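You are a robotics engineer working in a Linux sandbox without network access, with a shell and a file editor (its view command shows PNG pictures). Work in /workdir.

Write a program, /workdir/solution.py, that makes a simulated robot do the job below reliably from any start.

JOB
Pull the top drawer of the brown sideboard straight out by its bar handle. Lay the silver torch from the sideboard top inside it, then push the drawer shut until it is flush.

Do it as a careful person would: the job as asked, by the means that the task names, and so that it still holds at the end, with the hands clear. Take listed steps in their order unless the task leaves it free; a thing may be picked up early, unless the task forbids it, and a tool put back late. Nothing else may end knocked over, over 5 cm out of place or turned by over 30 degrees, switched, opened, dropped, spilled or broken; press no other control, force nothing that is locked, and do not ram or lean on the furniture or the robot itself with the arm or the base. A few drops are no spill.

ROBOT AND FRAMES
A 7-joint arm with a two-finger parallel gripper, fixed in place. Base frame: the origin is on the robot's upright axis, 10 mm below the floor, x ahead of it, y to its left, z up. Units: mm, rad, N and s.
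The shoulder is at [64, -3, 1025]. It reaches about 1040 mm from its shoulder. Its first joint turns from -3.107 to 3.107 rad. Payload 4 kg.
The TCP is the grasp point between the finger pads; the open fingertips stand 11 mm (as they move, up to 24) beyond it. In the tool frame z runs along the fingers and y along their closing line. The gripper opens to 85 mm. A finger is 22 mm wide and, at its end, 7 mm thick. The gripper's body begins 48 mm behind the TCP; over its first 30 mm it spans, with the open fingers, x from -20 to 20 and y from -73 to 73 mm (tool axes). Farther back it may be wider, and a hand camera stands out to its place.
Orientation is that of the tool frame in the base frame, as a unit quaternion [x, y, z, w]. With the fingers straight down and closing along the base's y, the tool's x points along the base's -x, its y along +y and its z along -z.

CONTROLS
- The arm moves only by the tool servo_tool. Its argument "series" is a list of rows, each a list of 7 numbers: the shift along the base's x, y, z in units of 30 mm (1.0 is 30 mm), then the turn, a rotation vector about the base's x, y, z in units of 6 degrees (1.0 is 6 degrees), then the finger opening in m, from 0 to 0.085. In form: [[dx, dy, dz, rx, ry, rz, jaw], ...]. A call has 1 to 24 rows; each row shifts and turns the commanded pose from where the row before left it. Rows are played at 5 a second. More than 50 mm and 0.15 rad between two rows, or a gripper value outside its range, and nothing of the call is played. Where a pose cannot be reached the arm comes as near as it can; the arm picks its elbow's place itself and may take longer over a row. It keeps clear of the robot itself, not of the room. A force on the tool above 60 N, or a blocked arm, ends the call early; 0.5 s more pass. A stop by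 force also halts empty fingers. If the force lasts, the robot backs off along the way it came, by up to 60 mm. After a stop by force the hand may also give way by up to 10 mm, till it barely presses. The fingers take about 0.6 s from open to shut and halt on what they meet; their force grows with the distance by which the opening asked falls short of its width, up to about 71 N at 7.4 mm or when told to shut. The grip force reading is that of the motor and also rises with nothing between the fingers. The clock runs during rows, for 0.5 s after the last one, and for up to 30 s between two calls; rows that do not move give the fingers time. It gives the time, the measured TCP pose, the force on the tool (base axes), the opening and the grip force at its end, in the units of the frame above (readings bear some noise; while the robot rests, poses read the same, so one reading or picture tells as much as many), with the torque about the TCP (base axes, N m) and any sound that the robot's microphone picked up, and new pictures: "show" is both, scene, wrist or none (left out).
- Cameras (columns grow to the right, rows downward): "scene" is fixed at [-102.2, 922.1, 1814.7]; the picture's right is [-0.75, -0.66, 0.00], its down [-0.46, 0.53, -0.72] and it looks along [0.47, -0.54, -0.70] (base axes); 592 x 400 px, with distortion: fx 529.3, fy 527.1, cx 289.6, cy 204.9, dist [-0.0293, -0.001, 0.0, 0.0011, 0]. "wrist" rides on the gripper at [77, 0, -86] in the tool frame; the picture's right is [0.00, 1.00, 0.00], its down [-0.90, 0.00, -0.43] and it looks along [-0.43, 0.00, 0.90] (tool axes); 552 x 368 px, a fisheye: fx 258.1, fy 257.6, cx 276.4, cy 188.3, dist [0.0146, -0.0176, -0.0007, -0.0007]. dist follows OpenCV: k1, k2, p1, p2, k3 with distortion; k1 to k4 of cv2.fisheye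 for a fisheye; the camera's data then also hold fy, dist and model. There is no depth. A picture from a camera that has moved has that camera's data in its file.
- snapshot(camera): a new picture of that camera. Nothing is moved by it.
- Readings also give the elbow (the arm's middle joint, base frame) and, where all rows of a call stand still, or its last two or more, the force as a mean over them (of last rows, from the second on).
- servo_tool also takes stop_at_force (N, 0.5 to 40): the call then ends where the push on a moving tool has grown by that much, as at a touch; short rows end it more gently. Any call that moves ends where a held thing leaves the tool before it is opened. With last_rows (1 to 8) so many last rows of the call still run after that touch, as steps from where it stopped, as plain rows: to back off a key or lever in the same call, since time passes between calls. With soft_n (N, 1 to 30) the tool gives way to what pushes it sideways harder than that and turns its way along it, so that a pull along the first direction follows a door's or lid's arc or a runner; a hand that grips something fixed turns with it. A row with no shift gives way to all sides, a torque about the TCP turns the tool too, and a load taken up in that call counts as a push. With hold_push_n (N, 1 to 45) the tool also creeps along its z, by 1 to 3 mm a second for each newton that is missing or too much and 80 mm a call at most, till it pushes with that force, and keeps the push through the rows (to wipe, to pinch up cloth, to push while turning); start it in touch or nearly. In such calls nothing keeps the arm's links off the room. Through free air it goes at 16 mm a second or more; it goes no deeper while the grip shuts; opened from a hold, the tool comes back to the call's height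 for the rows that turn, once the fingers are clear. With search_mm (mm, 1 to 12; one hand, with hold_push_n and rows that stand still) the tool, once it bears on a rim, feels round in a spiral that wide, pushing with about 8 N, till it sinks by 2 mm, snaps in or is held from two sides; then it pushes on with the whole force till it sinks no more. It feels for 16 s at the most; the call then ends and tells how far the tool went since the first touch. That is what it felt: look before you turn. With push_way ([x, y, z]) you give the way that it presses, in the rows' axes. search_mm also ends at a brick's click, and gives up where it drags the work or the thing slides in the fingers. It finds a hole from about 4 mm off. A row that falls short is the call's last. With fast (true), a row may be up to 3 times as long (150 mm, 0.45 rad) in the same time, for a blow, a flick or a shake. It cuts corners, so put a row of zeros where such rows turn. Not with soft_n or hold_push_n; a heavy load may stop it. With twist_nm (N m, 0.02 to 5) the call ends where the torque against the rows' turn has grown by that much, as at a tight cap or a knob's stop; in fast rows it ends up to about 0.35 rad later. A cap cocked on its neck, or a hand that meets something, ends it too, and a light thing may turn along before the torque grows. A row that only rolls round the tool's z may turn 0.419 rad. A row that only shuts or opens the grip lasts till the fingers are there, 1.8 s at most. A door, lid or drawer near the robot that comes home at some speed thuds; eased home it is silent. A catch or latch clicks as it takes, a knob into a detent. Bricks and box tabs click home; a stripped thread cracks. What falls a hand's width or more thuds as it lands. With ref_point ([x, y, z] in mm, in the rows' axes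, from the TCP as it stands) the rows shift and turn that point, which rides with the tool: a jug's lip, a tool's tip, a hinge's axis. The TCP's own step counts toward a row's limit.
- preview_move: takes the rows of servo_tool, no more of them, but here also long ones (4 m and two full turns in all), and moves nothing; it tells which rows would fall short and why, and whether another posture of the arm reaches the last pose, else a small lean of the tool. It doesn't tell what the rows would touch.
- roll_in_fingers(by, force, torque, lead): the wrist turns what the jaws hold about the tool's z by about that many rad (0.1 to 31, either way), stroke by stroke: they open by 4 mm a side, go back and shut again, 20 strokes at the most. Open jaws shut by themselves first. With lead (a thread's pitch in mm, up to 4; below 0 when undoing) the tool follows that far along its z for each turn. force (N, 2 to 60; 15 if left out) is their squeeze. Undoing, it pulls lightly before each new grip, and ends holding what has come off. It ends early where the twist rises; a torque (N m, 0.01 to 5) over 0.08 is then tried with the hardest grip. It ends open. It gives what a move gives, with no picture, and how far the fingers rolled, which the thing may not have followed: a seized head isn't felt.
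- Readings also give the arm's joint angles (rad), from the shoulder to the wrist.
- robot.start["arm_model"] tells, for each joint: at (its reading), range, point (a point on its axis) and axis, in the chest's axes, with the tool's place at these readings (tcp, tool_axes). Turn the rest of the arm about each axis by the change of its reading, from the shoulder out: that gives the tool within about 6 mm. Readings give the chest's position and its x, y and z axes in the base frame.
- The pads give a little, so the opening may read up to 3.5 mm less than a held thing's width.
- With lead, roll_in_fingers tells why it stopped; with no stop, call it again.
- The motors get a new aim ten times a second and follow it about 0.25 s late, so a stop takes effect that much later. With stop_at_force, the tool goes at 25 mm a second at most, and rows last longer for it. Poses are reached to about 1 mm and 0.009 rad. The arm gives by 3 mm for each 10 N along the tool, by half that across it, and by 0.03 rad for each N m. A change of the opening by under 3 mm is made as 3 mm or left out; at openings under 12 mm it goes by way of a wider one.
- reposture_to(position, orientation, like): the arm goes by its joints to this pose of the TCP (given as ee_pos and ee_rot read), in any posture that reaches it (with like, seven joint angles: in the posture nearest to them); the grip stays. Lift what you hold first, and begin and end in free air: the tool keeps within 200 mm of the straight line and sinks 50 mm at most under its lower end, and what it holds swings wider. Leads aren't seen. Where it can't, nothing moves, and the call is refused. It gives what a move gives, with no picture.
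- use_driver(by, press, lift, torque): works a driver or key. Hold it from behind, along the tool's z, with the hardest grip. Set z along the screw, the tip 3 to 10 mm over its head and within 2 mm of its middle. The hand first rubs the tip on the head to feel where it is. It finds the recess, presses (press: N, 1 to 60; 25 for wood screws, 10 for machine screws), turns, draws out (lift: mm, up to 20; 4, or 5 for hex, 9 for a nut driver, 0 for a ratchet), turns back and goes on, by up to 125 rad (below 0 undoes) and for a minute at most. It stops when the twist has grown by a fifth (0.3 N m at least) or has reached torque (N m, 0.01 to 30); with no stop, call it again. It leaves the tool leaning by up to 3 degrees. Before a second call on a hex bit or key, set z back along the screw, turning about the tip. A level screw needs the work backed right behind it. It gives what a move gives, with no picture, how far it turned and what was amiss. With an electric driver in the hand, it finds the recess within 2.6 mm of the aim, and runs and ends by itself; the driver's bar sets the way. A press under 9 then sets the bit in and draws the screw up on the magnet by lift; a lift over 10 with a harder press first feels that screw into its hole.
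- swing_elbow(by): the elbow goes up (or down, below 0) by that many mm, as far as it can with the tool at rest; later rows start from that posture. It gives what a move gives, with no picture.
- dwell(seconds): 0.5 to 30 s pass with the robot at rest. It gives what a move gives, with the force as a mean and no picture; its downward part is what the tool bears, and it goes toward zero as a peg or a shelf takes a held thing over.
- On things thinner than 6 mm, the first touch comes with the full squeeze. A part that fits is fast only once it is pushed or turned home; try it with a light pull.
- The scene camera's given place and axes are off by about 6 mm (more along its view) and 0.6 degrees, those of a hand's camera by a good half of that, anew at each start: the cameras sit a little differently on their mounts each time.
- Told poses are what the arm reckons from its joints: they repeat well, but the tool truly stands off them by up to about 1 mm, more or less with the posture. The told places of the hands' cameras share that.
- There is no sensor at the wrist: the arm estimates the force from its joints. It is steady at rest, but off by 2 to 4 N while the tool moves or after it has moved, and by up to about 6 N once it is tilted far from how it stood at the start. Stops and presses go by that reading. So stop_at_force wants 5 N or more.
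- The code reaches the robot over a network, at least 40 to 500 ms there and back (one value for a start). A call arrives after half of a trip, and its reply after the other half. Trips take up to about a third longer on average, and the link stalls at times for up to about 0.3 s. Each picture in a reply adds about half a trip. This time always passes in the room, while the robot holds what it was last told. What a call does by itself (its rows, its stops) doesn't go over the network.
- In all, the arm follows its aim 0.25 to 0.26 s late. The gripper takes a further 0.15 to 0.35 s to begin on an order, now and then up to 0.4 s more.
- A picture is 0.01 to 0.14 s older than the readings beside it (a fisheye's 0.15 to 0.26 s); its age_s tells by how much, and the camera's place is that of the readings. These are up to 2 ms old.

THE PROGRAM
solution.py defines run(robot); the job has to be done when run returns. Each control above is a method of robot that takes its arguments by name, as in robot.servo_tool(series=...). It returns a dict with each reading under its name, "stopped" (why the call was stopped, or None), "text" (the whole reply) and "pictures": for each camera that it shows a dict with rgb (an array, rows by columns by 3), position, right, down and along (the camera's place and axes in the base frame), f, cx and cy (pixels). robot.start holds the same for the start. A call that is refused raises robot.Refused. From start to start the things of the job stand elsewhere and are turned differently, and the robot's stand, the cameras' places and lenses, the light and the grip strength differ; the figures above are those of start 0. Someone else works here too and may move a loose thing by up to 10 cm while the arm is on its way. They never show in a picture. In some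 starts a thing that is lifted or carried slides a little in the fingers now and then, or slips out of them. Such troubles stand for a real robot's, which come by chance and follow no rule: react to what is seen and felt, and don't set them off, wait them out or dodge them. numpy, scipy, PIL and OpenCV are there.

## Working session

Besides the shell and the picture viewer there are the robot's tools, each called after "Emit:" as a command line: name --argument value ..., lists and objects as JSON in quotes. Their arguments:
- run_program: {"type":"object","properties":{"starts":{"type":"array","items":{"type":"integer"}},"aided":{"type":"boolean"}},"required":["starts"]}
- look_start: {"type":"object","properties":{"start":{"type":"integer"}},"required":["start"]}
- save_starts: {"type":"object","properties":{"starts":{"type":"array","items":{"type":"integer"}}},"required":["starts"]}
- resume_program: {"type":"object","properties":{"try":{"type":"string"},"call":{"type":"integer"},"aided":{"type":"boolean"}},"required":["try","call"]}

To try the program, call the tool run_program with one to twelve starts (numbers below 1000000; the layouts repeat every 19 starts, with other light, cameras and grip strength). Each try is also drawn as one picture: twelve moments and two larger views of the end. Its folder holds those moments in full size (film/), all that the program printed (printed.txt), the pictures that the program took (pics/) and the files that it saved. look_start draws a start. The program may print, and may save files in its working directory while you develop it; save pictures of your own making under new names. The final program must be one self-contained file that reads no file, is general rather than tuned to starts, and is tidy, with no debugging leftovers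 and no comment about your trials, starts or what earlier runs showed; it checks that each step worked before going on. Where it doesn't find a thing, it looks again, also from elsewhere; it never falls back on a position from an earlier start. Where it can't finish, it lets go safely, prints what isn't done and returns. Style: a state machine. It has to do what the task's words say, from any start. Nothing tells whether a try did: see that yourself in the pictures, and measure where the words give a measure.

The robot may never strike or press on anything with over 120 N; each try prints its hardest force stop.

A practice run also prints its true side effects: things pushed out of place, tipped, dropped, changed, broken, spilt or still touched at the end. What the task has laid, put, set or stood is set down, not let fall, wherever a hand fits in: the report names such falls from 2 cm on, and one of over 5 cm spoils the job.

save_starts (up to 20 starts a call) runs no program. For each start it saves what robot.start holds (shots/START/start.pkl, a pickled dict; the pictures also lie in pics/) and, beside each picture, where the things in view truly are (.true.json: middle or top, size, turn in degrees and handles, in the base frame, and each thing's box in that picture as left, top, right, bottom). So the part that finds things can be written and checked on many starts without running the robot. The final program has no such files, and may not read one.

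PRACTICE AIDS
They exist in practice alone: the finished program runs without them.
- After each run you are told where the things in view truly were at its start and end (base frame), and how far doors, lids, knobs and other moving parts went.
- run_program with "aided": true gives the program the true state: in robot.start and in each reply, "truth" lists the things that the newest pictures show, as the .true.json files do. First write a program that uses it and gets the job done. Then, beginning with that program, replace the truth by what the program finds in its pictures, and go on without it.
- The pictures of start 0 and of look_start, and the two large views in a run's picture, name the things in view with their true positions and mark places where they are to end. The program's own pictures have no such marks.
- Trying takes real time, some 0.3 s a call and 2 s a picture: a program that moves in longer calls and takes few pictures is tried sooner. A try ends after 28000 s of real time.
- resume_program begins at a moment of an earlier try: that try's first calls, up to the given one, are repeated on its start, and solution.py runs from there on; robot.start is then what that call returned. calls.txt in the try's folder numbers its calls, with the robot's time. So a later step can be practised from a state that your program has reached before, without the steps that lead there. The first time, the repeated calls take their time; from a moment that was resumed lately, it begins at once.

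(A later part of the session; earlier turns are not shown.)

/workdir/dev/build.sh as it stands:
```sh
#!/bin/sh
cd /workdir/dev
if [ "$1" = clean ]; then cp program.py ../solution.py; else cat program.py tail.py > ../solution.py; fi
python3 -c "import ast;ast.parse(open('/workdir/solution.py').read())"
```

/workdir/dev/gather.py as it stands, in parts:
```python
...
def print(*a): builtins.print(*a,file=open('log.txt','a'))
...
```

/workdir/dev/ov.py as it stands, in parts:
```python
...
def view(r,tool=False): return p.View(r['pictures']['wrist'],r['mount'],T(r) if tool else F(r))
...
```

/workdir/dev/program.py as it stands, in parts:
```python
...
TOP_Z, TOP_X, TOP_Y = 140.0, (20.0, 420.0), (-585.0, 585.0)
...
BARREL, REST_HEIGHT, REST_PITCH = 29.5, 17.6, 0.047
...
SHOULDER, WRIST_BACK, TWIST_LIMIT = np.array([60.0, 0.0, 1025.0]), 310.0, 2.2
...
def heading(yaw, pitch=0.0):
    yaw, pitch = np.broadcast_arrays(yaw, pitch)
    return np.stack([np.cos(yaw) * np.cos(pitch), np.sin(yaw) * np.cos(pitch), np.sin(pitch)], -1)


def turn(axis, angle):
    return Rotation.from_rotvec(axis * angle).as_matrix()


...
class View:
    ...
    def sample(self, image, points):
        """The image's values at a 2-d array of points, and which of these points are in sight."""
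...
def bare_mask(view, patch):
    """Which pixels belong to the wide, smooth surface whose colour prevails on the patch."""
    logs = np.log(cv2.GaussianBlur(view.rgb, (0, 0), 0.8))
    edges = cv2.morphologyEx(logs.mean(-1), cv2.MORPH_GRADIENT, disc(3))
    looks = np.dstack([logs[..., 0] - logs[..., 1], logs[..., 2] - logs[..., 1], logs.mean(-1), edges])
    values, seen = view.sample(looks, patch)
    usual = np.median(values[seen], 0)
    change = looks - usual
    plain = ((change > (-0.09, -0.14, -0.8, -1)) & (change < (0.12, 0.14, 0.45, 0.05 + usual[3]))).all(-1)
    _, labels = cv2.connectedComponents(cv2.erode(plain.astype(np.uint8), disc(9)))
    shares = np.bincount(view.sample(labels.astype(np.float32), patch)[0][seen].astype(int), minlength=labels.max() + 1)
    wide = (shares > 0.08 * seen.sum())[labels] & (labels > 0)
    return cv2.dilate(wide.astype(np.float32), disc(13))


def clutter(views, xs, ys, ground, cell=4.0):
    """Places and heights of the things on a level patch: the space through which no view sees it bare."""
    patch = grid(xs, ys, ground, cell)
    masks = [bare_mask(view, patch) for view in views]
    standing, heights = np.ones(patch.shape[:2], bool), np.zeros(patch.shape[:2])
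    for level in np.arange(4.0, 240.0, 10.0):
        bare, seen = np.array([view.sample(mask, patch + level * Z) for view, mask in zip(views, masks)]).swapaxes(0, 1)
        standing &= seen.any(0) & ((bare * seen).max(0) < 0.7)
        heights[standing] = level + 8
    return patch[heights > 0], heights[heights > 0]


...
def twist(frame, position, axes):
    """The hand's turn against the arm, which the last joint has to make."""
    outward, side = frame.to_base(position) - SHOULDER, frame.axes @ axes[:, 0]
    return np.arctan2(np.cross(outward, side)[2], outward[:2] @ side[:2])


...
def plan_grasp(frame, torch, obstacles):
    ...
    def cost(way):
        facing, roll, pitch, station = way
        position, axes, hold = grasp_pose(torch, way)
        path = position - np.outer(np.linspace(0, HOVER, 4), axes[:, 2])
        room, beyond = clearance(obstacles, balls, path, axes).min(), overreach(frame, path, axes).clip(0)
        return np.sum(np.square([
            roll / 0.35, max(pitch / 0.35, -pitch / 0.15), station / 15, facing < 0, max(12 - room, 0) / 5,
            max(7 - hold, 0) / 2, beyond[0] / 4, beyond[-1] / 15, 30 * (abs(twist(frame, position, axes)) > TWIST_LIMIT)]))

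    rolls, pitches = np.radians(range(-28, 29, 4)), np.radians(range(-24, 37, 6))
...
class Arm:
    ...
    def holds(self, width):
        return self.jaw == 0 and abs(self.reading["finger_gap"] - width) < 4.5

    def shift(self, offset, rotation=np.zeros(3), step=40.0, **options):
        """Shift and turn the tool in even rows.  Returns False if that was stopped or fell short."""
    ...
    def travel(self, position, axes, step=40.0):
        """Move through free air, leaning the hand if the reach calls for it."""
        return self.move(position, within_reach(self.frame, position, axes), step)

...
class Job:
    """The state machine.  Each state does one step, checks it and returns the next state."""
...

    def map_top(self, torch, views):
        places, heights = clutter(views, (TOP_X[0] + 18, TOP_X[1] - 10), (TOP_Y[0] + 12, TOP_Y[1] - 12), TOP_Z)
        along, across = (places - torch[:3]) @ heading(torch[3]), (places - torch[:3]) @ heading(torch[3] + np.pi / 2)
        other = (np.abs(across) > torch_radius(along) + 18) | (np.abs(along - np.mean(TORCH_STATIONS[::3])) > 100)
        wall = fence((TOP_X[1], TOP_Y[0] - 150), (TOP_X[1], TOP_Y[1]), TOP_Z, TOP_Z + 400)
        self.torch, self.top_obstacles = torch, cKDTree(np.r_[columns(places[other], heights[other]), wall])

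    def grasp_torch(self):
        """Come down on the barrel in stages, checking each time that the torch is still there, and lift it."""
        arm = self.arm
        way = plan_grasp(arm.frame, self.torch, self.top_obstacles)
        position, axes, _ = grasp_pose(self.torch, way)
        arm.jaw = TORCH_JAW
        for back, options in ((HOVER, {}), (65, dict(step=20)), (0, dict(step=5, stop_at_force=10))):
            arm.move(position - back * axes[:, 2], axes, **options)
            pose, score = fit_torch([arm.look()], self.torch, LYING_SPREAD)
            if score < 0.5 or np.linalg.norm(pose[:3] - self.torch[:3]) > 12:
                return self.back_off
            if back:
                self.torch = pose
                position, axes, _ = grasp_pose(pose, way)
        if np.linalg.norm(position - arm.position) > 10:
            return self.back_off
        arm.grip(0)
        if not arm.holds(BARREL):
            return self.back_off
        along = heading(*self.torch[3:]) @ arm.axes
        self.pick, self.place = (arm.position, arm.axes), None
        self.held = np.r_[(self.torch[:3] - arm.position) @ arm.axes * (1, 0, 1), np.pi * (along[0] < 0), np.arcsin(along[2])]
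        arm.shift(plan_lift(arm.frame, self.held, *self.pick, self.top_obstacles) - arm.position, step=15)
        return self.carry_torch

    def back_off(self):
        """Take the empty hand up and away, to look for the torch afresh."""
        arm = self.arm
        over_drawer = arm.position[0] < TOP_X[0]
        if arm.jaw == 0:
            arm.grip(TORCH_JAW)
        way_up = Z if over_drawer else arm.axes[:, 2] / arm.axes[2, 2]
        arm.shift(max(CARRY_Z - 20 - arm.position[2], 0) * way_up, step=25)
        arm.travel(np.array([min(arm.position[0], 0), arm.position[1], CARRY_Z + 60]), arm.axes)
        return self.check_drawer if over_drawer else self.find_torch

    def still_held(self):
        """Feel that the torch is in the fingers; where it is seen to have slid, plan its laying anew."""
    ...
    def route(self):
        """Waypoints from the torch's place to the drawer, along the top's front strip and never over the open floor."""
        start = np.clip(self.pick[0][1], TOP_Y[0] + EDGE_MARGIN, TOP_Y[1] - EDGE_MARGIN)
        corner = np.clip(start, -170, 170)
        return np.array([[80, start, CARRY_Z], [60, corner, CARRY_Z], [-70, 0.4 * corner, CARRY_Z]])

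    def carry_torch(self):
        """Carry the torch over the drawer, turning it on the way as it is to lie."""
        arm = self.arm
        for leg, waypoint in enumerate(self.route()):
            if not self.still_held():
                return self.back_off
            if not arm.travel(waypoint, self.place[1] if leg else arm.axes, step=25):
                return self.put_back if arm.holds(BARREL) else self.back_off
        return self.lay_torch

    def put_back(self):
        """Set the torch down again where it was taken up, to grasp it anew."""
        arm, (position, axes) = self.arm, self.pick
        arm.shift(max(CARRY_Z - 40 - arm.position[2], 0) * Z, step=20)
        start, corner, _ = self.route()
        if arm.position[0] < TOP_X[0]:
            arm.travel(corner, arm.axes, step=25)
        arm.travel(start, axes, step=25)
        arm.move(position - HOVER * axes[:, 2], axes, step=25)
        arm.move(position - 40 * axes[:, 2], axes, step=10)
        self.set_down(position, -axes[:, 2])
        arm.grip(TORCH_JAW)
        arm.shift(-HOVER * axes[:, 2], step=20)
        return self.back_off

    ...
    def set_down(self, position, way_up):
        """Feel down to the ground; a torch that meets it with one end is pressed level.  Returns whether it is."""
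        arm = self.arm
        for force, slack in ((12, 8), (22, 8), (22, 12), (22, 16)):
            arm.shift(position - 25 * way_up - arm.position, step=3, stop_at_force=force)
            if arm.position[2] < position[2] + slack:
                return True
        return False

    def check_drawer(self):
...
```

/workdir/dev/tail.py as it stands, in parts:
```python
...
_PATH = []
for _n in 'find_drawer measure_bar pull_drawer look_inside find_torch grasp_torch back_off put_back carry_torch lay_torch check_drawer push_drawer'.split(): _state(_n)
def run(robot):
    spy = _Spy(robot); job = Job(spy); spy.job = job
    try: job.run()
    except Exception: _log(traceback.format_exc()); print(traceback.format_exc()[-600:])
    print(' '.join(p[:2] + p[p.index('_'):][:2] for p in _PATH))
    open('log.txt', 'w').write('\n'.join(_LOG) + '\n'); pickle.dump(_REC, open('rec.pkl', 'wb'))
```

```bash
cd /workdir && ls runs | wc -l; grep -l "left the tool" runs/*/log.txt | while read f; do echo $f; grep -n -B0 "left the tool" $f | cut -c1-170; awk '/^STATE/{s=$2} /left the tool/{print "   in state " s}' $f; done
```

```text
81
runs/009_start13/log.txt
81:  53 115.0s servo 10 {} [ 215.7 -390.9  283.2] F [-0. -2. -2.] gap 0.0 63.8 j7 -1.784 stopped in row 8: the held thing left the tool; the commanded pose is now the mea
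   in state grasp_torch
runs/009_start26/log.txt
79:  51 93.7s servo 11 {} [  77.8 -537.5  248.8] F [1. 0. 0.] gap 0.0 59.9 j7 1.773 stopped in row 7: the held thing left the tool; the commanded pose is now the measured
   in state grasp_torch
runs/011_start13/log.txt
56:  39 85.0s servo 10 {} [ 177.5 -459.8  297.2] F [ 0. -3.  1.] gap 0.0 58.8 j [ 0.4  0.8  0.6  1.  -0.4  1.1 -1.7] stopped in row 9: the held thing left the tool; the c
   in state grasp_torch
runs/011_start2/log.txt
56:  39 78.1s servo 10 {} [ 202.6 -360.8  229.9] F [ 1. -1. -2.] gap 19.1 0.0 j [-0.   1.  -0.1  0.7 -0.1  1.3 -0.2] stopped in row 5: the held thing left the tool; the c
   in state grasp_torch
runs/013_start1007/log.txt
86:  51 108.8s servo 11 {} [ 154.1 -356.7  298.8] F [-0. -2. -0.] gap 0.0 60.8 j [ 0.1  1.   0.1  0.5 -0.1  1.5 -0.3] stopped in row 10: the held thing left the tool; the
   in state grasp_torch
runs/015_start18/log.txt
91:  55 101.8s servo 10 {} [ 162.4 -390.   250.5] F [ 0. -1. -3.] gap 0.0 51.6 j [ 0.2  0.8  0.4  1.1 -0.4  1.2  0.1] stopped in row 6: the held thing left the tool; the 
   in state grasp_torch
runs/019_start2003/log.txt
61:  40 83.3s servo 11 {} [ 206.  -445.1  239.8] F [-0. -1. -1.] gap 0.0 21.0 j [-0.2  1.1 -0.2  0.6  0.1  1.4 -0.1] stopped in row 6: the held thing left the tool; the c
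   in state grasp_torch
runs/019_start2007/log.txt
62:  41 80.4s servo 11 {} [  85.  -294.   292.3] F [ 1.  2. -1.] gap 0.0 75.6 j [ 0.2  1.  -0.1  0.6  0.1  1.5 -1.7] stopped in row 10: the held thing left the tool; the 
   in state grasp_torch
```

```bash
cd /workdir/dev && cp program.py program_v2.py && python3 - <<'EOF'
s=open('program.py').read()
a='''        return np.sum(np.square([
            roll / 0.35, max(pitch / 0.35, -pitch / 0.15), station / 15, facing < 0, max(12 - room, 0) / 5,
            max(7 - hold, 0) / 2, beyond[0] / 4, beyond[-1] / 15, 30 * (abs(twist(frame, position, axes)) > TWIST_LIMIT)]))
'''
b='''        twisted = abs(twist(frame, position, axes)) > TWIST_LIMIT
        return np.sum(np.square([
            roll / 0.35, max(pitch / 0.35, -pitch / 0.15), station / 15, facing < 0, max(12 - room, 0) / 5,
            max(7 - hold, 0) / 2, beyond[0] / 4, beyond[-1] / 15, 30 * twisted]))
'''
assert a in s; s=s.replace(a,b)
a='''        along = heading(*self.torch[3:]) @ arm.axes
        self.pick, self.place = (arm.position, arm.axes), None
        self.held = np.r_[(self.torch[:3] - arm.position) @ arm.axes * (1, 0, 1), np.pi * (along[0] < 0), np.arcsin(along[2])]
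'''
b='''        middle, along = (self.torch[:3] - arm.position) @ arm.axes, heading(*self.torch[3:]) @ arm.axes
        self.held = np.r_[middle * (1, 0, 1), np.pi * (along[0] < 0), np.arcsin(along[2])]
        self.pick, self.place = (arm.position, arm.axes), None
'''
assert a in s; s=s.replace(a,b)
a='''    shares = np.bincount(view.sample(labels.astype(np.float32), patch)[0][seen].astype(int), minlength=labels.max() + 1)
'''
b='''    on_patch, _ = view.sample(labels.astype(np.float32), patch)
    shares = np.bincount(on_patch[seen].astype(int), minlength=labels.max() + 1)
'''
assert a in s; s=s.replace(a,b)
a='''        bare, seen = np.array([view.sample(mask, patch + level * Z) for view, mask in zip(views, masks)]).swapaxes(0, 1)
'''
b='''        samples = [view.sample(mask, patch + level * Z) for view, mask in zip(views, masks)]
        bare, seen = np.array(samples).swapaxes(0, 1)
'''
assert a in s; s=s.replace(a,b)
a='''    def map_top(self, torch, views):
        places, heights = clutter(views, (TOP_X[0] + 18, TOP_X[1] - 10), (TOP_Y[0] + 12, TOP_Y[1] - 12), TOP_Z)
        along, across = (places - torch[:3]) @ heading(torch[3]), (places - torch[:3]) @ heading(torch[3] + np.pi / 2)
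'''
b='''    def map_top(self, torch, views):
        """Note the torch, and as obstacles the other things on the top and the wall behind it."""
        places, heights = clutter(views, (TOP_X[0] + 18, TOP_X[1] - 10), (TOP_Y[0] + 12, TOP_Y[1] - 12), TOP_Z)
        along, across, _ = ((places - torch[:3]) @ turn(Z, torch[3])).T
'''
assert a in s; s=s.replace(a,b)
a='''        """Waypoints from the torch's place to the drawer, along the top's front strip and never over the open floor."""
'''
b='''        """Waypoints from the torch's place to the drawer, along the top's front strip, never over the floor."""
'''
assert a in s; s=s.replace(a,b)
open('program.py','w').write(s)
EOF
awk 'length>118 {print FILENAME": "FNR": "length}' program.py
python3 - <<'EOF'
import ast,re,collections
src=open('/workdir/dev/program.py').read()
t=ast.parse(src)
names=collections.Counter(re.findall(r'[A-Za-z_][A-Za-z_0-9]*',src))
defs=set()
for n in ast.walk(t):
    if isinstance(n,(ast.FunctionDef,ast.ClassDef)): defs.add(n.name)
    if isinstance(n,ast.Name) and isinstance(n.ctx,ast.Store): defs.add(n.id)
    if isinstance(n,ast.Attribute) and isinstance(n.ctx,ast.Store): defs.add(n.attr)
    if isinstance(n,ast.arg): defs.add(n.arg)
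print('once:',[d for d in defs if names[d]<2])
# unused locals
for f in ast.walk(t):
    if isinstance(f,ast.FunctionDef):
        st={n.id for n in ast.walk(f) if isinstance(n,ast.Name) and isinstance(n.ctx,ast.Store)}|{a.arg for a in f.args.args}
        ld={n.id for n in ast.walk(f) if isinstance(n,ast.Name) and isinstance(n.ctx,ast.Load)}
        u=st-ld-{'_','self'}
        if u: print(f.name,u)
EOF
./build.sh
```

```text
program.py: 365: 119
program.py: 772: 119
once: []
```

Emit:
run_program --starts '[2009,2010,2011,2012,2013,2014,2015,2016,2017,2018]'

```text
start 2009: the program ran to its end; ended at 215 s after 105 calls; force stops 0; side effects: none; picture: runs/020_start2009/film.png
truly, at the start (base frame, mm): top sideboard drawer middle [689.0, 567.0, 626.0], slid to 0.0 (shut 0.0, open 308.0); torch middle [805.0, 50.0, 817.0], turned -80.0 degrees
truly, at the end (base frame, mm): top sideboard drawer middle [689.0, 567.0, 626.0], slid to -0.0 (shut 0.0, open 308.0); tumbler middle [675.0, 444.0, 841.0], turned -84.0 degrees; water bottle middle [709.0, 589.0, 902.0], turned -84.0 degrees; lid middle [709.0, 589.0, 1005.0], turned -84.0 degrees
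truly, parts that move: top sideboard drawer slides from 0 (shut) to 308 (open) mm: 0 at the start, 0 to 295.7 on the way, -0 at the end; middle sideboard drawer slides from 0 (shut) to 308 (open) mm: 0 at the start, 0 to 0 on the way, 0 at the end; right sideboard door turns from 0 (shut) to 108 (open) degrees: 0 at the start, 0 to 0 on the way, 0 at the end; left sideboard door turns from 0 (shut) to 108 (open) degrees: 0 at the start, 0 to 0 on the way, 0 at the end
Done: the torch lies in the top drawer, which is shut.
fi_d me_b pu_d lo_i fi_t gr_t ba_o fi_t gr_t ca_t ba_o fi_t gr_t ca_t la_t ch_d pu_d

start 2010: the program ran to its end; ended at 137 s after 73 calls; force stops 0; side effects: none; picture: runs/020_start2010/film.png
truly, at the start (base frame, mm): top sideboard drawer middle [798.0, 430.0, 631.0], slid to 0.0 (shut 0.0, open 308.0); torch middle [783.0, 39.0, 823.0], turned -12.0 degrees
truly, at the end (base frame, mm): top sideboard drawer middle [798.0, 430.0, 631.0], slid to -0.0 (shut 0.0, open 308.0); tumbler middle [756.0, 314.0, 846.0], turned -97.0 degrees; water bottle middle [823.0, 448.0, 907.0], turned -97.0 degrees; lid middle [823.0, 448.0, 1010.0], turned -97.0 degrees; usb stick middle [657.0, 84.0, 805.0], turned -27.0 degrees
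truly, parts that move: top sideboard drawer slides from 0 (shut) to 308 (open) mm: 0 at the start, 0 to 296.6 on the way, -0 at the end; middle sideboard drawer slides from 0 (shut) to 308 (open) mm: 0 at the start, 0 to 0 on the way, 0 at the end; right sideboard door turns from 0 (shut) to 108 (open) degrees: 0 at the start, 0 to 0 on the way, 0 at the end; left sideboard door turns from 0 (shut) to 108 (open) degrees: 0 at the start, 0 to 0 on the way, 0 at the end
Done: the torch lies in the top drawer, which is shut.
fi_d me_b pu_d lo_i fi_t gr_t ca_t la_t ch_d pu_d

start 2011: the program ran to its end; ended at 159 s after 82 calls; force stops 0; side effects: none; picture: runs/020_start2011/film.png
truly, at the start (base frame, mm): top sideboard drawer middle [684.0, 557.0, 623.0], slid to 0.0 (shut 0.0, open 308.0); torch middle [824.0, 178.0, 814.0], turned 0.0 degrees
truly, at the end (base frame, mm): top sideboard drawer middle [684.0, 557.0, 623.0], slid to -0.0 (shut 0.0, open 308.0); tumbler middle [667.0, 435.0, 838.0], turned -85.0 degrees; water bottle middle [704.0, 579.0, 898.0], turned -85.0 degrees; lid middle [704.0, 579.0, 1002.0], turned -85.0 degrees
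truly, parts that move: top sideboard drawer slides from 0 (shut) to 308 (open) mm: 0 at the start, 0 to 295.7 on the way, -0 at the end; middle sideboard drawer slides from 0 (shut) to 308 (open) mm: 0 at the start, 0 to 0 on the way, 0 at the end; right sideboard door turns from 0 (shut) to 108 (open) degrees: 0 at the start, 0 to 0 on the way, 0 at the end
Done: the torch lies in the top drawer, which is shut.
fi_d me_b pu_d lo_i fi_t gr_t ba_o fi_t gr_t ca_t la_t ba_o ch_d pu_d

start 2012: the program ran to its end; ended at 140 s after 76 calls; force stops 0; side effects: none; picture: runs/020_start2012/film.png
truly, at the start (base frame, mm): top sideboard drawer middle [821.0, 428.0, 637.0], slid to 0.0 (shut 0.0, open 308.0); torch middle [799.0, 38.0, 828.0], turned -11.0 degrees; pen middle [671.0, -39.0, 811.0], turned -66.0 degrees; usb stick middle [673.0, 81.0, 810.0], turned -26.0 degrees
truly, at the end (base frame, mm): top sideboard drawer middle [821.0, 428.0, 637.0], slid to -0.0 (shut 0.0, open 308.0); tumbler middle [781.0, 311.0, 852.0], turned -96.0 degrees; water bottle middle [845.0, 446.0, 912.0], turned -96.0 degrees; usb stick middle [673.0, 81.0, 810.0], turned -26.0 degrees; lid middle [845.0, 446.0, 1016.0], turned -96.0 degrees; paper cup middle [770.0, 152.0, 862.0], turned -96.0 degrees
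truly, parts that move: top sideboard drawer slides from 0 (shut) to 308 (open) mm: 0 at the start, 0 to 286.7 on the way, -0 at the end; middle sideboard drawer slides from 0 (shut) to 308 (open) mm: 0 at the start, 0 to 0 on the way, 0 at the end; right sideboard door turns from 0 (shut) to 108 (open) degrees: 0 at the start, 0 to 0 on the way, 0 at the end; left sideboard door turns from 0 (shut) to 108 (open) degrees: 0 at the start, 0 to 0 on the way, 0 at the end
Done: the torch lies in the top drawer, which is shut.
fi_d me_b pu_d lo_i fi_t gr_t ca_t la_t ch_d pu_d

start 2013: the program ran to its end; ended at 159 s after 73 calls; force stops 0; side effects: none; picture: runs/020_start2013/film.png
truly, at the start (base frame, mm): top sideboard drawer middle [708.0, 469.0, 632.0], slid to 0.0 (shut 0.0, open 308.0); torch middle [721.0, 79.0, 823.0], turned -5.0 degrees; usb stick middle [591.0, 109.0, 805.0], turned -20.0 degrees; paper cup middle [682.0, 189.0, 857.0], turned -90.0 degrees; tumbler middle [679.0, 349.0, 847.0], turned -90.0 degrees
truly, at the end (base frame, mm): top sideboard drawer middle [708.0, 469.0, 632.0], slid to 0.0 (shut 0.0, open 308.0); tumbler middle [679.0, 349.0, 847.0], turned -90.0 degrees; water bottle middle [730.0, 489.0, 907.0], turned -90.0 degrees; usb stick middle [591.0, 109.0, 805.0], turned -20.0 degrees; lid middle [730.0, 489.0, 1011.0], turned -90.0 degrees; paper cup middle [682.0, 189.0, 857.0], turned -90.0 degrees
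truly, parts that move: top sideboard drawer slides from 0 (shut) to 308 (open) mm: 0 at the start, 0 to 294.4 on the way, 0 at the end; middle sideboard drawer slides from 0 (shut) to 308 (open) mm: 0 at the start, 0 to 0 on the way, 0 at the end; right sideboard door turns from 0 (shut) to 108 (open) degrees: 0 at the start, 0 to 0 on the way, 0 at the end; left sideboard door turns from 0 (shut) to 108 (open) degrees: 0 at the start, 0 to 0 on the way, 0 at the end
Done: the torch lies in the top drawer, which is shut.
fi_d me_b pu_d lo_i fi_t gr_t ca_t la_t ch_d pu_d

start 2014: the program ran to its end; ended at 134 s after 74 calls; force stops 0; side effects: none; picture: runs/020_start2014/film.png
truly, at the start (base frame, mm): top sideboard drawer middle [790.0, 440.0, 640.0], slid to 0.0 (shut 0.0, open 308.0); torch middle [841.0, 97.0, 832.0], turned -7.0 degrees
truly, at the end (base frame, mm): top sideboard drawer middle [790.0, 440.0, 640.0], slid to 0.0 (shut 0.0, open 308.0); tumbler middle [758.0, 321.0, 856.0], turned -92.0 degrees; water bottle middle [813.0, 460.0, 916.0], turned -92.0 degrees; usb stick middle [712.0, 131.0, 814.0], turned -22.0 degrees; lid middle [813.0, 460.0, 1020.0], turned -92.0 degrees
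truly, parts that move: top sideboard drawer slides from 0 (shut) to 308 (open) mm: 0 at the start, 0 to 295.7 on the way, 0 at the end; middle sideboard drawer slides from 0 (shut) to 308 (open) mm: 0 at the start, 0 to 0 on the way, 0 at the end; right sideboard door turns from 0 (shut) to 108 (open) degrees: 0 at the start, 0 to 0 on the way, 0 at the end; left sideboard door turns from 0 (shut) to 108 (open) degrees: 0 at the start, 0 to 0 on the way, 0 at the end
Done: the torch lies in the top drawer, which is shut.
fi_d me_b pu_d lo_i fi_t gr_t ca_t la_t ch_d pu_d

start 2015: the program ran to its end; ended at 143 s after 73 calls; force stops 0; side effects: none; picture: runs/020_start2015/film.png
truly, at the start (base frame, mm): top sideboard drawer middle [725.0, 574.0, 623.0], slid to 0.0 (shut 0.0, open 308.0); torch middle [861.0, 156.0, 814.0], turned -94.0 degrees
truly, at the end (base frame, mm): top sideboard drawer middle [725.0, 574.0, 623.0], slid to 0.0 (shut 0.0, open 308.0); tumbler middle [711.0, 451.0, 838.0], turned -84.0 degrees; water bottle middle [745.0, 596.0, 898.0], turned -84.0 degrees; lid middle [745.0, 596.0, 1002.0], turned -84.0 degrees
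truly, parts that move: top sideboard drawer slides from 0 (shut) to 308 (open) mm: 0 at the start, 0 to 295.3 on the way, 0 at the end; middle sideboard drawer slides from 0 (shut) to 308 (open) mm: 0 at the start, 0 to 0 on the way, 0 at the end; left sideboard door turns from 0 (shut) to 108 (open) degrees: 0 at the start, 0 to 0 on the way, 0 at the end
Done: the torch lies in the top drawer, which is shut.
fi_d me_b pu_d lo_i fi_t gr_t ca_t la_t ch_d pu_d

start 2016: the program ran to its end; ended at 135 s after 73 calls; force stops 0; side effects: none; picture: runs/020_start2016/film.png
truly, at the start (base frame, mm): top sideboard drawer middle [784.0, 393.0, 623.0], slid to 0.0 (shut 0.0, open 308.0); torch middle [803.0, 35.0, 815.0], turned -12.0 degrees; pen middle [673.0, -40.0, 797.0], turned -67.0 degrees; usb stick middle [678.0, 81.0, 797.0], turned -27.0 degrees
truly, at the end (base frame, mm): top sideboard drawer middle [784.0, 393.0, 623.0], slid to 0.2 (shut 0.0, open 308.0); tumbler middle [742.0, 277.0, 838.0], turned -97.0 degrees; water bottle middle [808.0, 410.0, 899.0], turned -97.0 degrees; usb stick middle [678.0, 81.0, 797.0], turned -27.0 degrees; lid middle [808.0, 410.0, 1002.0], turned -97.0 degrees
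truly, parts that move: top sideboard drawer slides from 0 (shut) to 308 (open) mm: 0 at the start, 0 to 294.3 on the way, 0.2 at the end; middle sideboard drawer slides from 0 (shut) to 308 (open) mm: 0 at the start, 0 to 0 on the way, 0 at the end; right sideboard door turns from 0 (shut) to 108 (open) degrees: 0 at the start, 0 to 0 on the way, 0 at the end; left sideboard door turns from 0 (shut) to 108 (open) degrees: 0 at the start, 0 to 0 on the way, 0 at the end
Done: the torch lies in the top drawer, which is shut.
fi_d me_b pu_d lo_i fi_t gr_t ca_t la_t ch_d pu_d

start 2017: the program ran to its end; ended at 139 s after 75 calls; force stops 0; side effects: none; picture: runs/020_start2017/film.png
truly, at the start (base frame, mm): top sideboard drawer middle [749.0, 499.0, 639.0], slid to 0.0 (shut 0.0, open 308.0); torch middle [792.0, -11.0, 831.0], turned 102.0 degrees; usb stick middle [685.0, 195.0, 817.0], turned -19.0 degrees; pen middle [697.0, 75.0, 813.0], turned -59.0 degrees; paper cup middle [774.0, 276.0, 865.0], turned -89.0 degrees; tumbler middle [723.0, 379.0, 854.0], turned -89.0 degrees
truly, at the end (base frame, mm): top sideboard drawer middle [749.0, 499.0, 639.0], slid to 0.0 (shut 0.0, open 308.0); tumbler middle [723.0, 379.0, 854.0], turned -89.0 degrees; water bottle middle [770.0, 519.0, 915.0], turned -89.0 degrees; usb stick middle [685.0, 195.0, 817.0], turned -19.0 degrees; lid middle [770.0, 519.0, 1018.0], turned -89.0 degrees
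truly, parts that move: top sideboard drawer slides from 0 (shut) to 308 (open) mm: 0 at the start, 0 to 294.1 on the way, 0 at the end; middle sideboard drawer slides from 0 (shut) to 308 (open) mm: 0 at the start, 0 to 0 on the way, 0 at the end; left sideboard door turns from 0 (shut) to 108 (open) degrees: 0 at the start, 0 to 0 on the way, 0 at the end
Done: the torch lies in the top drawer, which is shut.
fi_d me_b pu_d lo_i fi_t gr_t ca_t la_t ch_d pu_d

start 2018: the program ran to its end; ended at 210 s after 109 calls; force stops 0; side effects: none; picture: runs/020_start2018/film.png
truly, at the start (base frame, mm): top sideboard drawer middle [801.0, 427.0, 632.0], slid to 0.0 (shut 0.0, open 308.0); torch middle [772.0, -7.0, 824.0], turned -81.0 degrees; usb stick middle [657.0, 77.0, 806.0], turned -24.0 degrees
truly, at the end (base frame, mm): top sideboard drawer middle [801.0, 427.0, 632.0], slid to 0.0 (shut 0.0, open 308.0); tumbler middle [763.0, 309.0, 847.0], turned -94.0 degrees; water bottle middle [824.0, 445.0, 908.0], turned -94.0 degrees; usb stick middle [657.0, 77.0, 806.0], turned -24.0 degrees; lid middle [824.0, 445.0, 1011.0], turned -94.0 degrees; paper cup middle [753.0, 149.0, 858.0], turned -94.0 degrees
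truly, parts that move: top sideboard drawer slides from 0 (shut) to 308 (open) mm: 0 at the start, 0 to 294.7 on the way, 0 at the end; middle sideboard drawer slides from 0 (shut) to 308 (open) mm: 0 at the start, 0 to 0 on the way, 0 at the end; right sideboard door turns from 0 (shut) to 108 (open) degrees: 0 at the start, 0 to 0 on the way, 0 at the end; left sideboard door turns from 0 (shut) to 108 (open) degrees: 0 at the start, 0 to 0 on the way, 0 at the end
Done: the torch lies in the top drawer, which is shut.
fi_d me_b pu_d lo_i fi_t gr_t ca_t ba_o fi_t gr_t ca_t ba_o fi_t gr_t ca_t la_t ch_d pu_d
```

```bash
cd /workdir/dev && python3 summ.py 020; sed -n '/STATE carry_torch/,/STATE push_drawer/p' ../runs/020_start2011/log.txt | cut -c1-260; cat ../runs/020_start2011/printed.txt; ls ../runs/020_start2011
```

```text
020_start2009 j1 1.7 j6 1.7 j2 0.4 j3 0.8 j7 2.4 o294.3 s0.72 s0.95 G1,12,0,0,0 s0.9 s0.99 G1,4,0,0,0 L0,-20 SLIP[grasp_torch [ 167. -480.  241.] up 72] s0.92 s0.99 G1,0,6,0,0 L0,-40 P dz0/g29.7 c0.91 o294.1 o0.061
020_start2010 j1 1.5 j6 1.5 j2 0.5 j3 0.7 j7 2.3 o294.6 s0.92 s0.99 G1,8,6,0,0 L0,0 P dz1/g29.4 c0.91 o295.5 o-0.22
020_start2011 j1 1.7 j6 1.6 j2 0.4 j3 0.7 j7 2.4 o294.6 s0.95 s0.98 G1,8,12,0,0 s0.91 s0.97 G1,0,6,0,0 L-20,-20 P SLIP[lay_torch [-125.   71.  109.] up -59] lay_torchheard: thud'] c0.96 o294.6 o-0.30
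020_start2012 j1 1.5 j6 1.5 j2 0.5 j3 0.6 j7 2.3 o284.4 s0.95 s0.99 G1,8,6,0,0 L-20,-20 P dz1/g29.1 c0.92 o285.1 push_drawer:stopped in row 22: the arm was blocked (hand on something outside); th o-0.38
020_start2013 j1 1.7 j6 1.6 j2 0.3 j3 0.7 j7 2.5 o292.7 s0.96 s0.99 G1,4,0,0,0 L0,0 P dz1/g29.4 c0.92 o291.8 o-0.79
020_start2014 j1 1.5 j6 1.5 j2 0.5 j3 0.7 j7 2.4 o294.2 s0.9 s0.98 G1,8,12,0,0 L-20,-20 P dz1/g28.6 c0.91 o294.8 o-0.04
020_start2015 j1 1.6 j6 1.5 j2 0.5 j3 0.7 j7 2.4 o294.5 s0.91 s0.93 G1,20,-6,0,0 L-40,0 P dz1/g28.7 c0.92 o294.1 o-0.44
020_start2016 j1 1.5 j6 1.5 j2 0.4 j3 0.7 j7 2.5 o293.2 s0.93 s0.99 G1,8,6,0,0 L-20,-20 P dz1/g29.7 c0.9 o293.1 o0.010
020_start2017 j1 1.6 j6 1.6 j2 0.5 j3 0.7 j7 2.3 o293.0 s0.91 s0.96 G1,-12,0,0,0 L-20,20 P dz1/g28.9 c0.92 o293.0 o-0.46
020_start2018 j1 1.5 j6 1.7 j2 0.4 j3 0.7 j7 2.4 o293.0 s0.91 s0.99 G1,8,0,0,0 L-40,0 SLIP[grasp_torch [ 157. -410.  225.] up 54] s0.92 s0.99 G1,8,0,0,0 L-20,0 SLIP[grasp_torch [ 161. -406.  242.] up 71] s0.92 s0.98 G1,8,0,0,0 L-20,0 P dz2/g29.2 c0.92 o292.2 o-1.05
STATE carry_torch
  53 105.1s servo 1 {'show': 'wrist'} [ 188.5 -436.3  316.4] F [-0.  0. -1.] gap 29.6 53.3 j [ 0.1  1.  -0.2  0.5  0.2  1.5 -0.4]  
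    > fit_torch (array([ 2.28, -0.33, 12.23,  0.  ,  0.06]), 1.0) 0.0s
    > fit_torch (array([ 2.92, -0.43, 12.36,  0.01,  0.06]), 1.0) 0.0s
    > plan_laying (array([-125.13,   70.39,  -57.42]), array([0.95, 0.28, 0.1 ]), array([ 0.06,  0.16, -0.98])) 0.6s
  54 107.6s servo 5 {} [  80.1 -415.   310.8] F [ 0.  1. -0.] gap 29.6 53.1 j [ 0.1  0.7 -0.3  1.2  0.2  1.2 -0.5]  
  55 108.5s servo 1 {'show': 'wrist'} [  80.2 -414.6  310.3] F [ 0.  1. -0.] gap 29.6 53.2 j [ 0.1  0.7 -0.3  1.2  0.2  1.2 -0.5]  
    > fit_torch (array([ 2.95, -0.19,  9.52,  0.  ,  0.05]), 0.96) 0.0s
    > fit_torch (array([ 3.8 , -0.3 , 10.94,  0.  ,  0.08]), 1.0) 0.0s
  56 111.5s servo 10 {} [  60.8 -169.8  310.5] F [ 0.  1. -2.] gap 29.6 53.1 j [ 0.4  0.8 -0.5  0.9  0.3  1.3 -0.3]  
  57 112.4s servo 1 {'show': 'wrist'} [  60.7 -170.   310.7] F [ 0.  1. -2.] gap 29.6 52.9 j [ 0.4  0.8 -0.5  0.9  0.3  1.3 -0.3]  
    > fit_torch (array([ 2.94, -0.34, 11.46,  0.01,  0.06]), 1.0) 0.0s
    > fit_torch (array([ 7.17, -1.03, 11.  ,  0.01,  0.19]), 0.94) 0.0s
  58 114.8s servo 7 {} [-70.8 -68.7 310.1] F [-0. -1. -1.] gap 29.6 52.7 j [ 0.6  0.7 -0.5  1.2  0.2  1.1 -0.6]  
STATE lay_torch
  59 115.7s servo 1 {'show': 'wrist'} [-70.6 -68.9 309.8] F [-0. -1. -1.] gap 29.6 52.5 j [ 0.6  0.7 -0.5  1.2  0.2  1.1 -0.6]  
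    > fit_torch (array([ 2.9 , -0.32, 12.14, -0.01,  0.09]), 0.98) 0.0s
    > fit_torch (array([ 5.14, -0.29,  9.95, -0.  ,  0.17]), 0.98) 0.0s
  60 118.5s servo 9 {} [-125.2   70.5  212.5] F [-0. -0. -1.] gap 29.6 52.4 j [ 0.9  1.  -0.4  1.   0.3  1.1 -0.8]  
  61 119.4s servo 1 {'show': 'wrist'} [-124.7   70.6  212.3] F [ 0.  1. -1.] gap 29.6 52.9 j [ 0.9  1.  -0.4  1.   0.3  1.1 -0.8]  
    > fit_torch (array([ 3.8 , -0.22, 13.14, -0.01,  0.1 ]), 0.73) 0.0s
    > fit_torch (array([15.44, -0.25, 12.34, -0.  ,  0.26]), 0.83) 0.0s
  62 121.4s servo 8 {} [-125.4   71.   108.6] F [ 2. -1.  0.] gap 0.0 41.6 j [ 0.9  1.1 -0.4  1.1  0.3  0.9 -0.9] stopped in row 6: the held thing left the tool; the commanded pose is now the measured one ['heard: thud']
STATE back_off
  63 122.7s servo 1 {} [-125.6   70.6  108.2] F [ 2. -1. -0.] gap 50.5 0.0 j [ 0.9  1.1 -0.4  1.1  0.3  0.9 -0.9]  
  64 125.0s servo 8 {} [-125.8   71.1  289.8] F [ 0.  1. -1.] gap 50.5 0.0 j [ 0.9  0.9 -0.4  0.9  0.3  1.3 -0.8]  
  65 126.2s servo 3 {} [-126.    70.9  369.7] F [-0.  0.  0.] gap 50.5 0.0 j [ 0.9  0.9 -0.4  0.6  0.3  1.5 -0.8]  
STATE check_drawer
  66 128.7s servo 5 {} [-163.1   79.8  288.5] F [ 0. -1.  1.] gap 85.3 0.1 j [ 1.3  0.8 -0.1  1.   0.6  1.2 -1.4]  
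  67 129.6s servo 1 {'show': 'wrist'} [-163.1   79.8  288.9] F [ 0. -1.  1.] gap 85.3 0.0 j [ 1.3  0.8 -0.1  1.   0.6  1.2 -1.4]  
  68 131.9s servo 4 {} [-163.2  -80.4  290.8] F [0. 1. 2.] gap 85.3 0.1 j [ 1.1  0.5 -0.1  1.6  0.6  0.9 -1.5]  
  69 132.8s servo 1 {'show': 'wrist'} [-163.2  -80.4  290.7] F [0. 1. 2.] gap 85.3 0.1 j [ 1.1  0.5 -0.1  1.6  0.6  0.9 -1.5]  
    > fit_torch (array([-136.17,    0.65,  -67.4 ,    0.39,    0.05]), 0.96) 0.1s
    > fit_torch (array([-90.52,  16.91, -67.39,   3.44,   0.05]), 0.68) 0.1s
    > fit_torch (array([-155.74,   -6.63,  -67.4 ,    0.38,    0.05]), 0.56) 0.1s
    > locate_torch 0.96 0.3s
  70 135.9s repos 0 {} [-355.3    0.1  255.4] F [-1.  0.  0.] gap 85.3 0.1 j [ 1.4  0.8 -0.6  1.6  1.2  1.5 -0.9]  
  71 137.8s servo 6 {} [-354.5    0.4   34.7] F [-1. -1. -0.] gap 39.7 0.1 j [ 1.7  1.3 -0.4  1.5  1.4  1.4 -1.3]  
  72 138.7s servo 1 {'show': 'wrist'} [-354.7   -0.1   34.5] F [-1. -1.  0.] gap 39.7 0.1 j [ 1.7  1.3 -0.4  1.5  1.4  1.4 -1.3]  
    > drawer_opening 294.63622418813173 0.0s
STATE push_drawer
Done: the torch lies in the top drawer, which is shut.
fi_d me_b pu_d lo_i fi_t gr_t ba_o fi_t gr_t ca_t la_t ba_o ch_d pu_d
calls.txt
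film
film.png
log.txt
pics
printed.txt
rec.pkl
solution.py
```

View /workdir/runs/020_start2011/film.png

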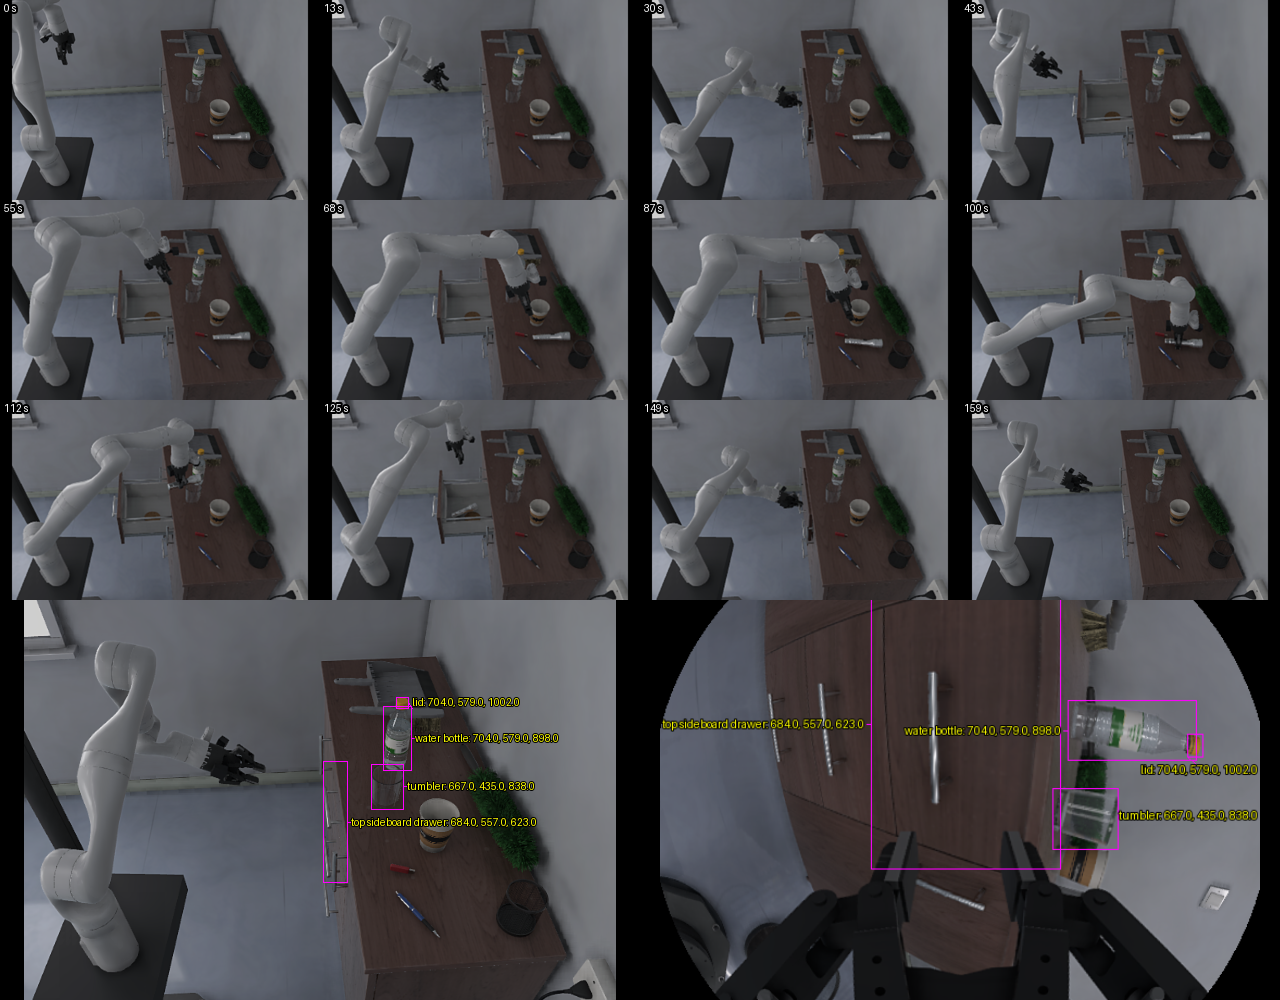

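```bash
cd /workdir/dev && sed -n '/STATE pull_drawer/,/STATE look_inside/p;/STATE push_drawer/,$p' ../runs/020_start2012/log.txt | cut -c1-250
```

```text
STATE pull_drawer
  12 26.4s servo 2 {} [-38.8  -0.2  22.1] F [ 2. -0.  1.] gap 40.3 0.1 j [ 0.9  1.4 -0.2  1.3  1.8  1.  -1. ]  
  13 28.7s servo 5 {'stop_at_force': 10} [-1.2  0.1  1.6] F [-1.  1.  1.] gap 40.3 0.0 j [ 0.9  1.4 -0.2  1.2  1.8  1.  -0.9]  
  14 30.1s servo 1 {'soft_n': 4} [-0.9 -0.1  2. ] F [-0.  2.  2.] gap 11.5 51.9 j [ 0.9  1.4 -0.2  1.2  1.8  1.  -0.9]  
  15 31.9s servo 6 {'soft_n': 8} [-8.1 -0.5  3.1] F [34.  8. -1.] gap 11.5 53.0 j [ 0.9  1.4 -0.2  1.2  1.8  1.  -0.9]  
  16 37.3s servo 24 {'soft_n': 8} [-291.    -0.5    3.7] F [35. -2.  4.] gap 11.5 52.6 j [ 1.3  1.4 -0.3  1.4  1.5  1.4 -1.2]  
  17 38.1s servo 1 {} [-291.    -0.5    3.9] F [ 2. -8.  6.] gap 11.5 52.7 j [ 1.3  1.4 -0.3  1.4  1.5  1.4 -1.2]  
  18 39.8s servo 1 {} [-291.    -0.6    3.9] F [0. 0. 1.] gap 40.0 0.1 j [ 1.3  1.4 -0.3  1.4  1.5  1.4 -1.2]  
  19 41.1s servo 3 {} [-346.4    8.3   31.9] F [-0.  1.  1.] gap 40.0 0.1 j [ 1.4  1.3 -0.3  1.4  1.4  1.4 -1.2]  
  20 42.0s servo 1 {} [-350.5   -0.5   34.5] F [0. 2. 1.] gap 40.0 0.0 j [ 1.4  1.3 -0.3  1.5  1.5  1.4 -1.3]  
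  21 42.8s servo 1 {'show': 'wrist'} [-350.4   -0.3   34.3] F [-0.  2.  1.] gap 40.0 0.0 j [ 1.4  1.3 -0.3  1.5  1.5  1.4 -1.3]  
    > drawer_opening 284.4406893344121 0.0s
  22 45.4s servo 6 {} [-344.5    0.2  254.8] F [-1. -0. -0.] gap 40.0 0.0 j [ 1.2  0.8 -0.6  1.6  1.2  1.4 -0.8]  
STATE look_inside
STATE push_drawer
  65 118.0s servo 1 {} [-323.9   -0.6   22.9] F [1. 2. 1.] gap 40.3 0.2 j [ 1.4  1.3 -0.2  1.5  1.5  1.3 -1.3]  
  66 120.4s servo 5 {'stop_at_force': 10} [-287.     0.2    0.8] F [1. 0. 2.] gap 40.3 0.1 j [ 1.4  1.4 -0.2  1.5  1.5  1.2 -1.3]  
  67 121.8s servo 1 {'soft_n': 4} [-286.6    0.1    1.6] F [2. 0. 4.] gap 11.5 52.5 j [ 1.4  1.4 -0.2  1.5  1.5  1.2 -1.3]  
  68 127.4s servo 22 {'soft_n': 8} [-60.    0.    0.4] F [1. 1. 2.] gap 11.2 52.8 j [ 1.1  1.4 -0.   1.3  1.7  1.  -1. ] stopped in row 22: the arm was blocked (hand on something outside); the commanded pose is now the measured one 
  69 128.6s servo 3 {'soft_n': 8} [-47.7   1.2  -1.2] F [-31.  -6.   7.] gap 11.2 52.5 j [ 1.1  1.4 -0.   1.3  1.7  1.  -1. ]  
  70 129.6s servo 2 {'soft_n': 8} [-29.1   2.5  -9.2] F [-31.  -2.  -1.] gap 9.2 48.6 j [ 1.   1.4  0.   1.2  1.7  0.9 -1. ]  
  71 134.4s servo 23 {'stop_at_force': 18} [19.1  2.5 -9.8] F [-1.  0.  1.] gap 9.2 48.5 j [ 1.   1.5  0.   1.1  1.7  0.9 -0.9] stopped in row 21: the force on the tool changed by as much as was asked; the commanded pose now lies on the r ['heard: cl
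  72 135.6s servo 1 {} [ 17.5   2.7 -11.5] F [-5.  0. -1.] gap 41.2 0.1 j [ 1.   1.5  0.   1.1  1.7  0.9 -0.9]  
  73 136.8s servo 3 {} [-32.7   3.9  19.1] F [ 1.  1. -1.] gap 40.0 0.0 j [ 1.   1.4  0.   1.3  1.6  0.9 -1. ]  
  74 137.6s servo 1 {} [-60.9  -0.6  34.8] F [-1.  1. -1.] gap 40.0 0.2 j [ 1.1  1.3  0.   1.4  1.7  0.9 -1. ]  
  75 138.4s servo 1 {'show': 'wrist'} [-60.5   0.5  35.1] F [-1.  1. -1.] gap 40.0 0.0 j [ 1.1  1.3  0.   1.4  1.7  0.9 -1. ]  
    > drawer_opening -0.380073301283179 0.0s
  76 140.1s servo 5 {} [-201.2   -0.4  149.7] F [ 1.  1. -0.] gap 40.0 0.1 j [ 1.3  1.  -0.1  1.6  1.5  1.1 -1. ]  
```

```bash
cd /workdir/dev && python3 - <<'EOF'
s=open('program.py').read()
a='''            if not self.still_held():
                return self.back_off
            if not arm.travel(waypoint, self.place[1] if leg else arm.axes, step=25):
                return self.put_back if arm.holds(BARREL) else self.back_off
        return self.lay_torch
'''
b='''            if not (self.still_held() and arm.travel(waypoint, self.place[1] if leg else arm.axes, step=25)):
                return self.recover
        return self.lay_torch

    def recover(self):
        """After a failed move with the torch: put it back, or go and look for it if it has slipped out."""
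        if self.arm.holds(BARREL):
            return self.put_back
        print(f"The torch slipped out of the fingers over the {'drawer' if self.over_drawer() else 'top'}.")
        return self.back_off
'''
assert a in s; s=s.replace(a,b)
a='''            if not self.still_held():
                return self.back_off
            position, axes = self.place
'''
b='''            if not self.still_held():
                return self.recover
            position, axes = self.place
'''
assert a in s; s=s.replace(a,b)
a='''                return self.put_back if arm.holds(BARREL) else self.back_off
        if not self.set_down(position, Z):
            return self.put_back
'''
b='''                return self.recover
        if not self.set_down(position, Z):
            return self.recover
'''
assert a in s; s=s.replace(a,b)
a='''            arm.shift(position - 25 * way_up - arm.position, step=3, stop_at_force=force)
            if arm.position[2] < position[2] + slack:
'''
b='''            arm.shift(position - 25 * way_up - arm.position, step=3, stop_at_force=force)
            if not arm.holds(BARREL):
                break
            if arm.position[2] < position[2] + slack:
'''
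assert a in s; s=s.replace(a,b)
a='''    def back_off(self):
        """Take the empty hand up and away, to look for the torch afresh."""
        arm = self.arm
        over_drawer = arm.position[0] < TOP_X[0]
'''
b='''    def over_drawer(self):
        return self.arm.position[0] < TOP_X[0]

    def back_off(self):
        """Take the empty hand up and away, to look for the torch afresh."""
        arm, over_drawer = self.arm, self.over_drawer()
'''
assert a in s; s=s.replace(a,b)
a='''        if arm.position[0] < TOP_X[0]:
            arm.travel(corner'''
b='''        if self.over_drawer():
            arm.travel(corner'''
assert a in s; s=s.replace(a,b)
open('program.py','w').write(s)
t=open('tail.py').read()
t=t.replace("back_off put_back","back_off recover put_back").replace("p[:2] + p[p.index('_'):][:2]","p[:2] + p[p.find('_'):][:2]")
open('tail.py','w').write(t)
EOF
./build.sh
# development-only variant: make the first set-down in the drawer report failure, to exercise put_back along the new route
cat >> ../solution.py <<'EOF'
_sd = Job.set_down; _n = [0]
def _fail_once(self, position, way_up):
    _n[0] += 1
    return False if _n[0] == 1 else _sd(self, position, way_up)
Job.set_down = _fail_once
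EOF
```

```text
(no output)
```

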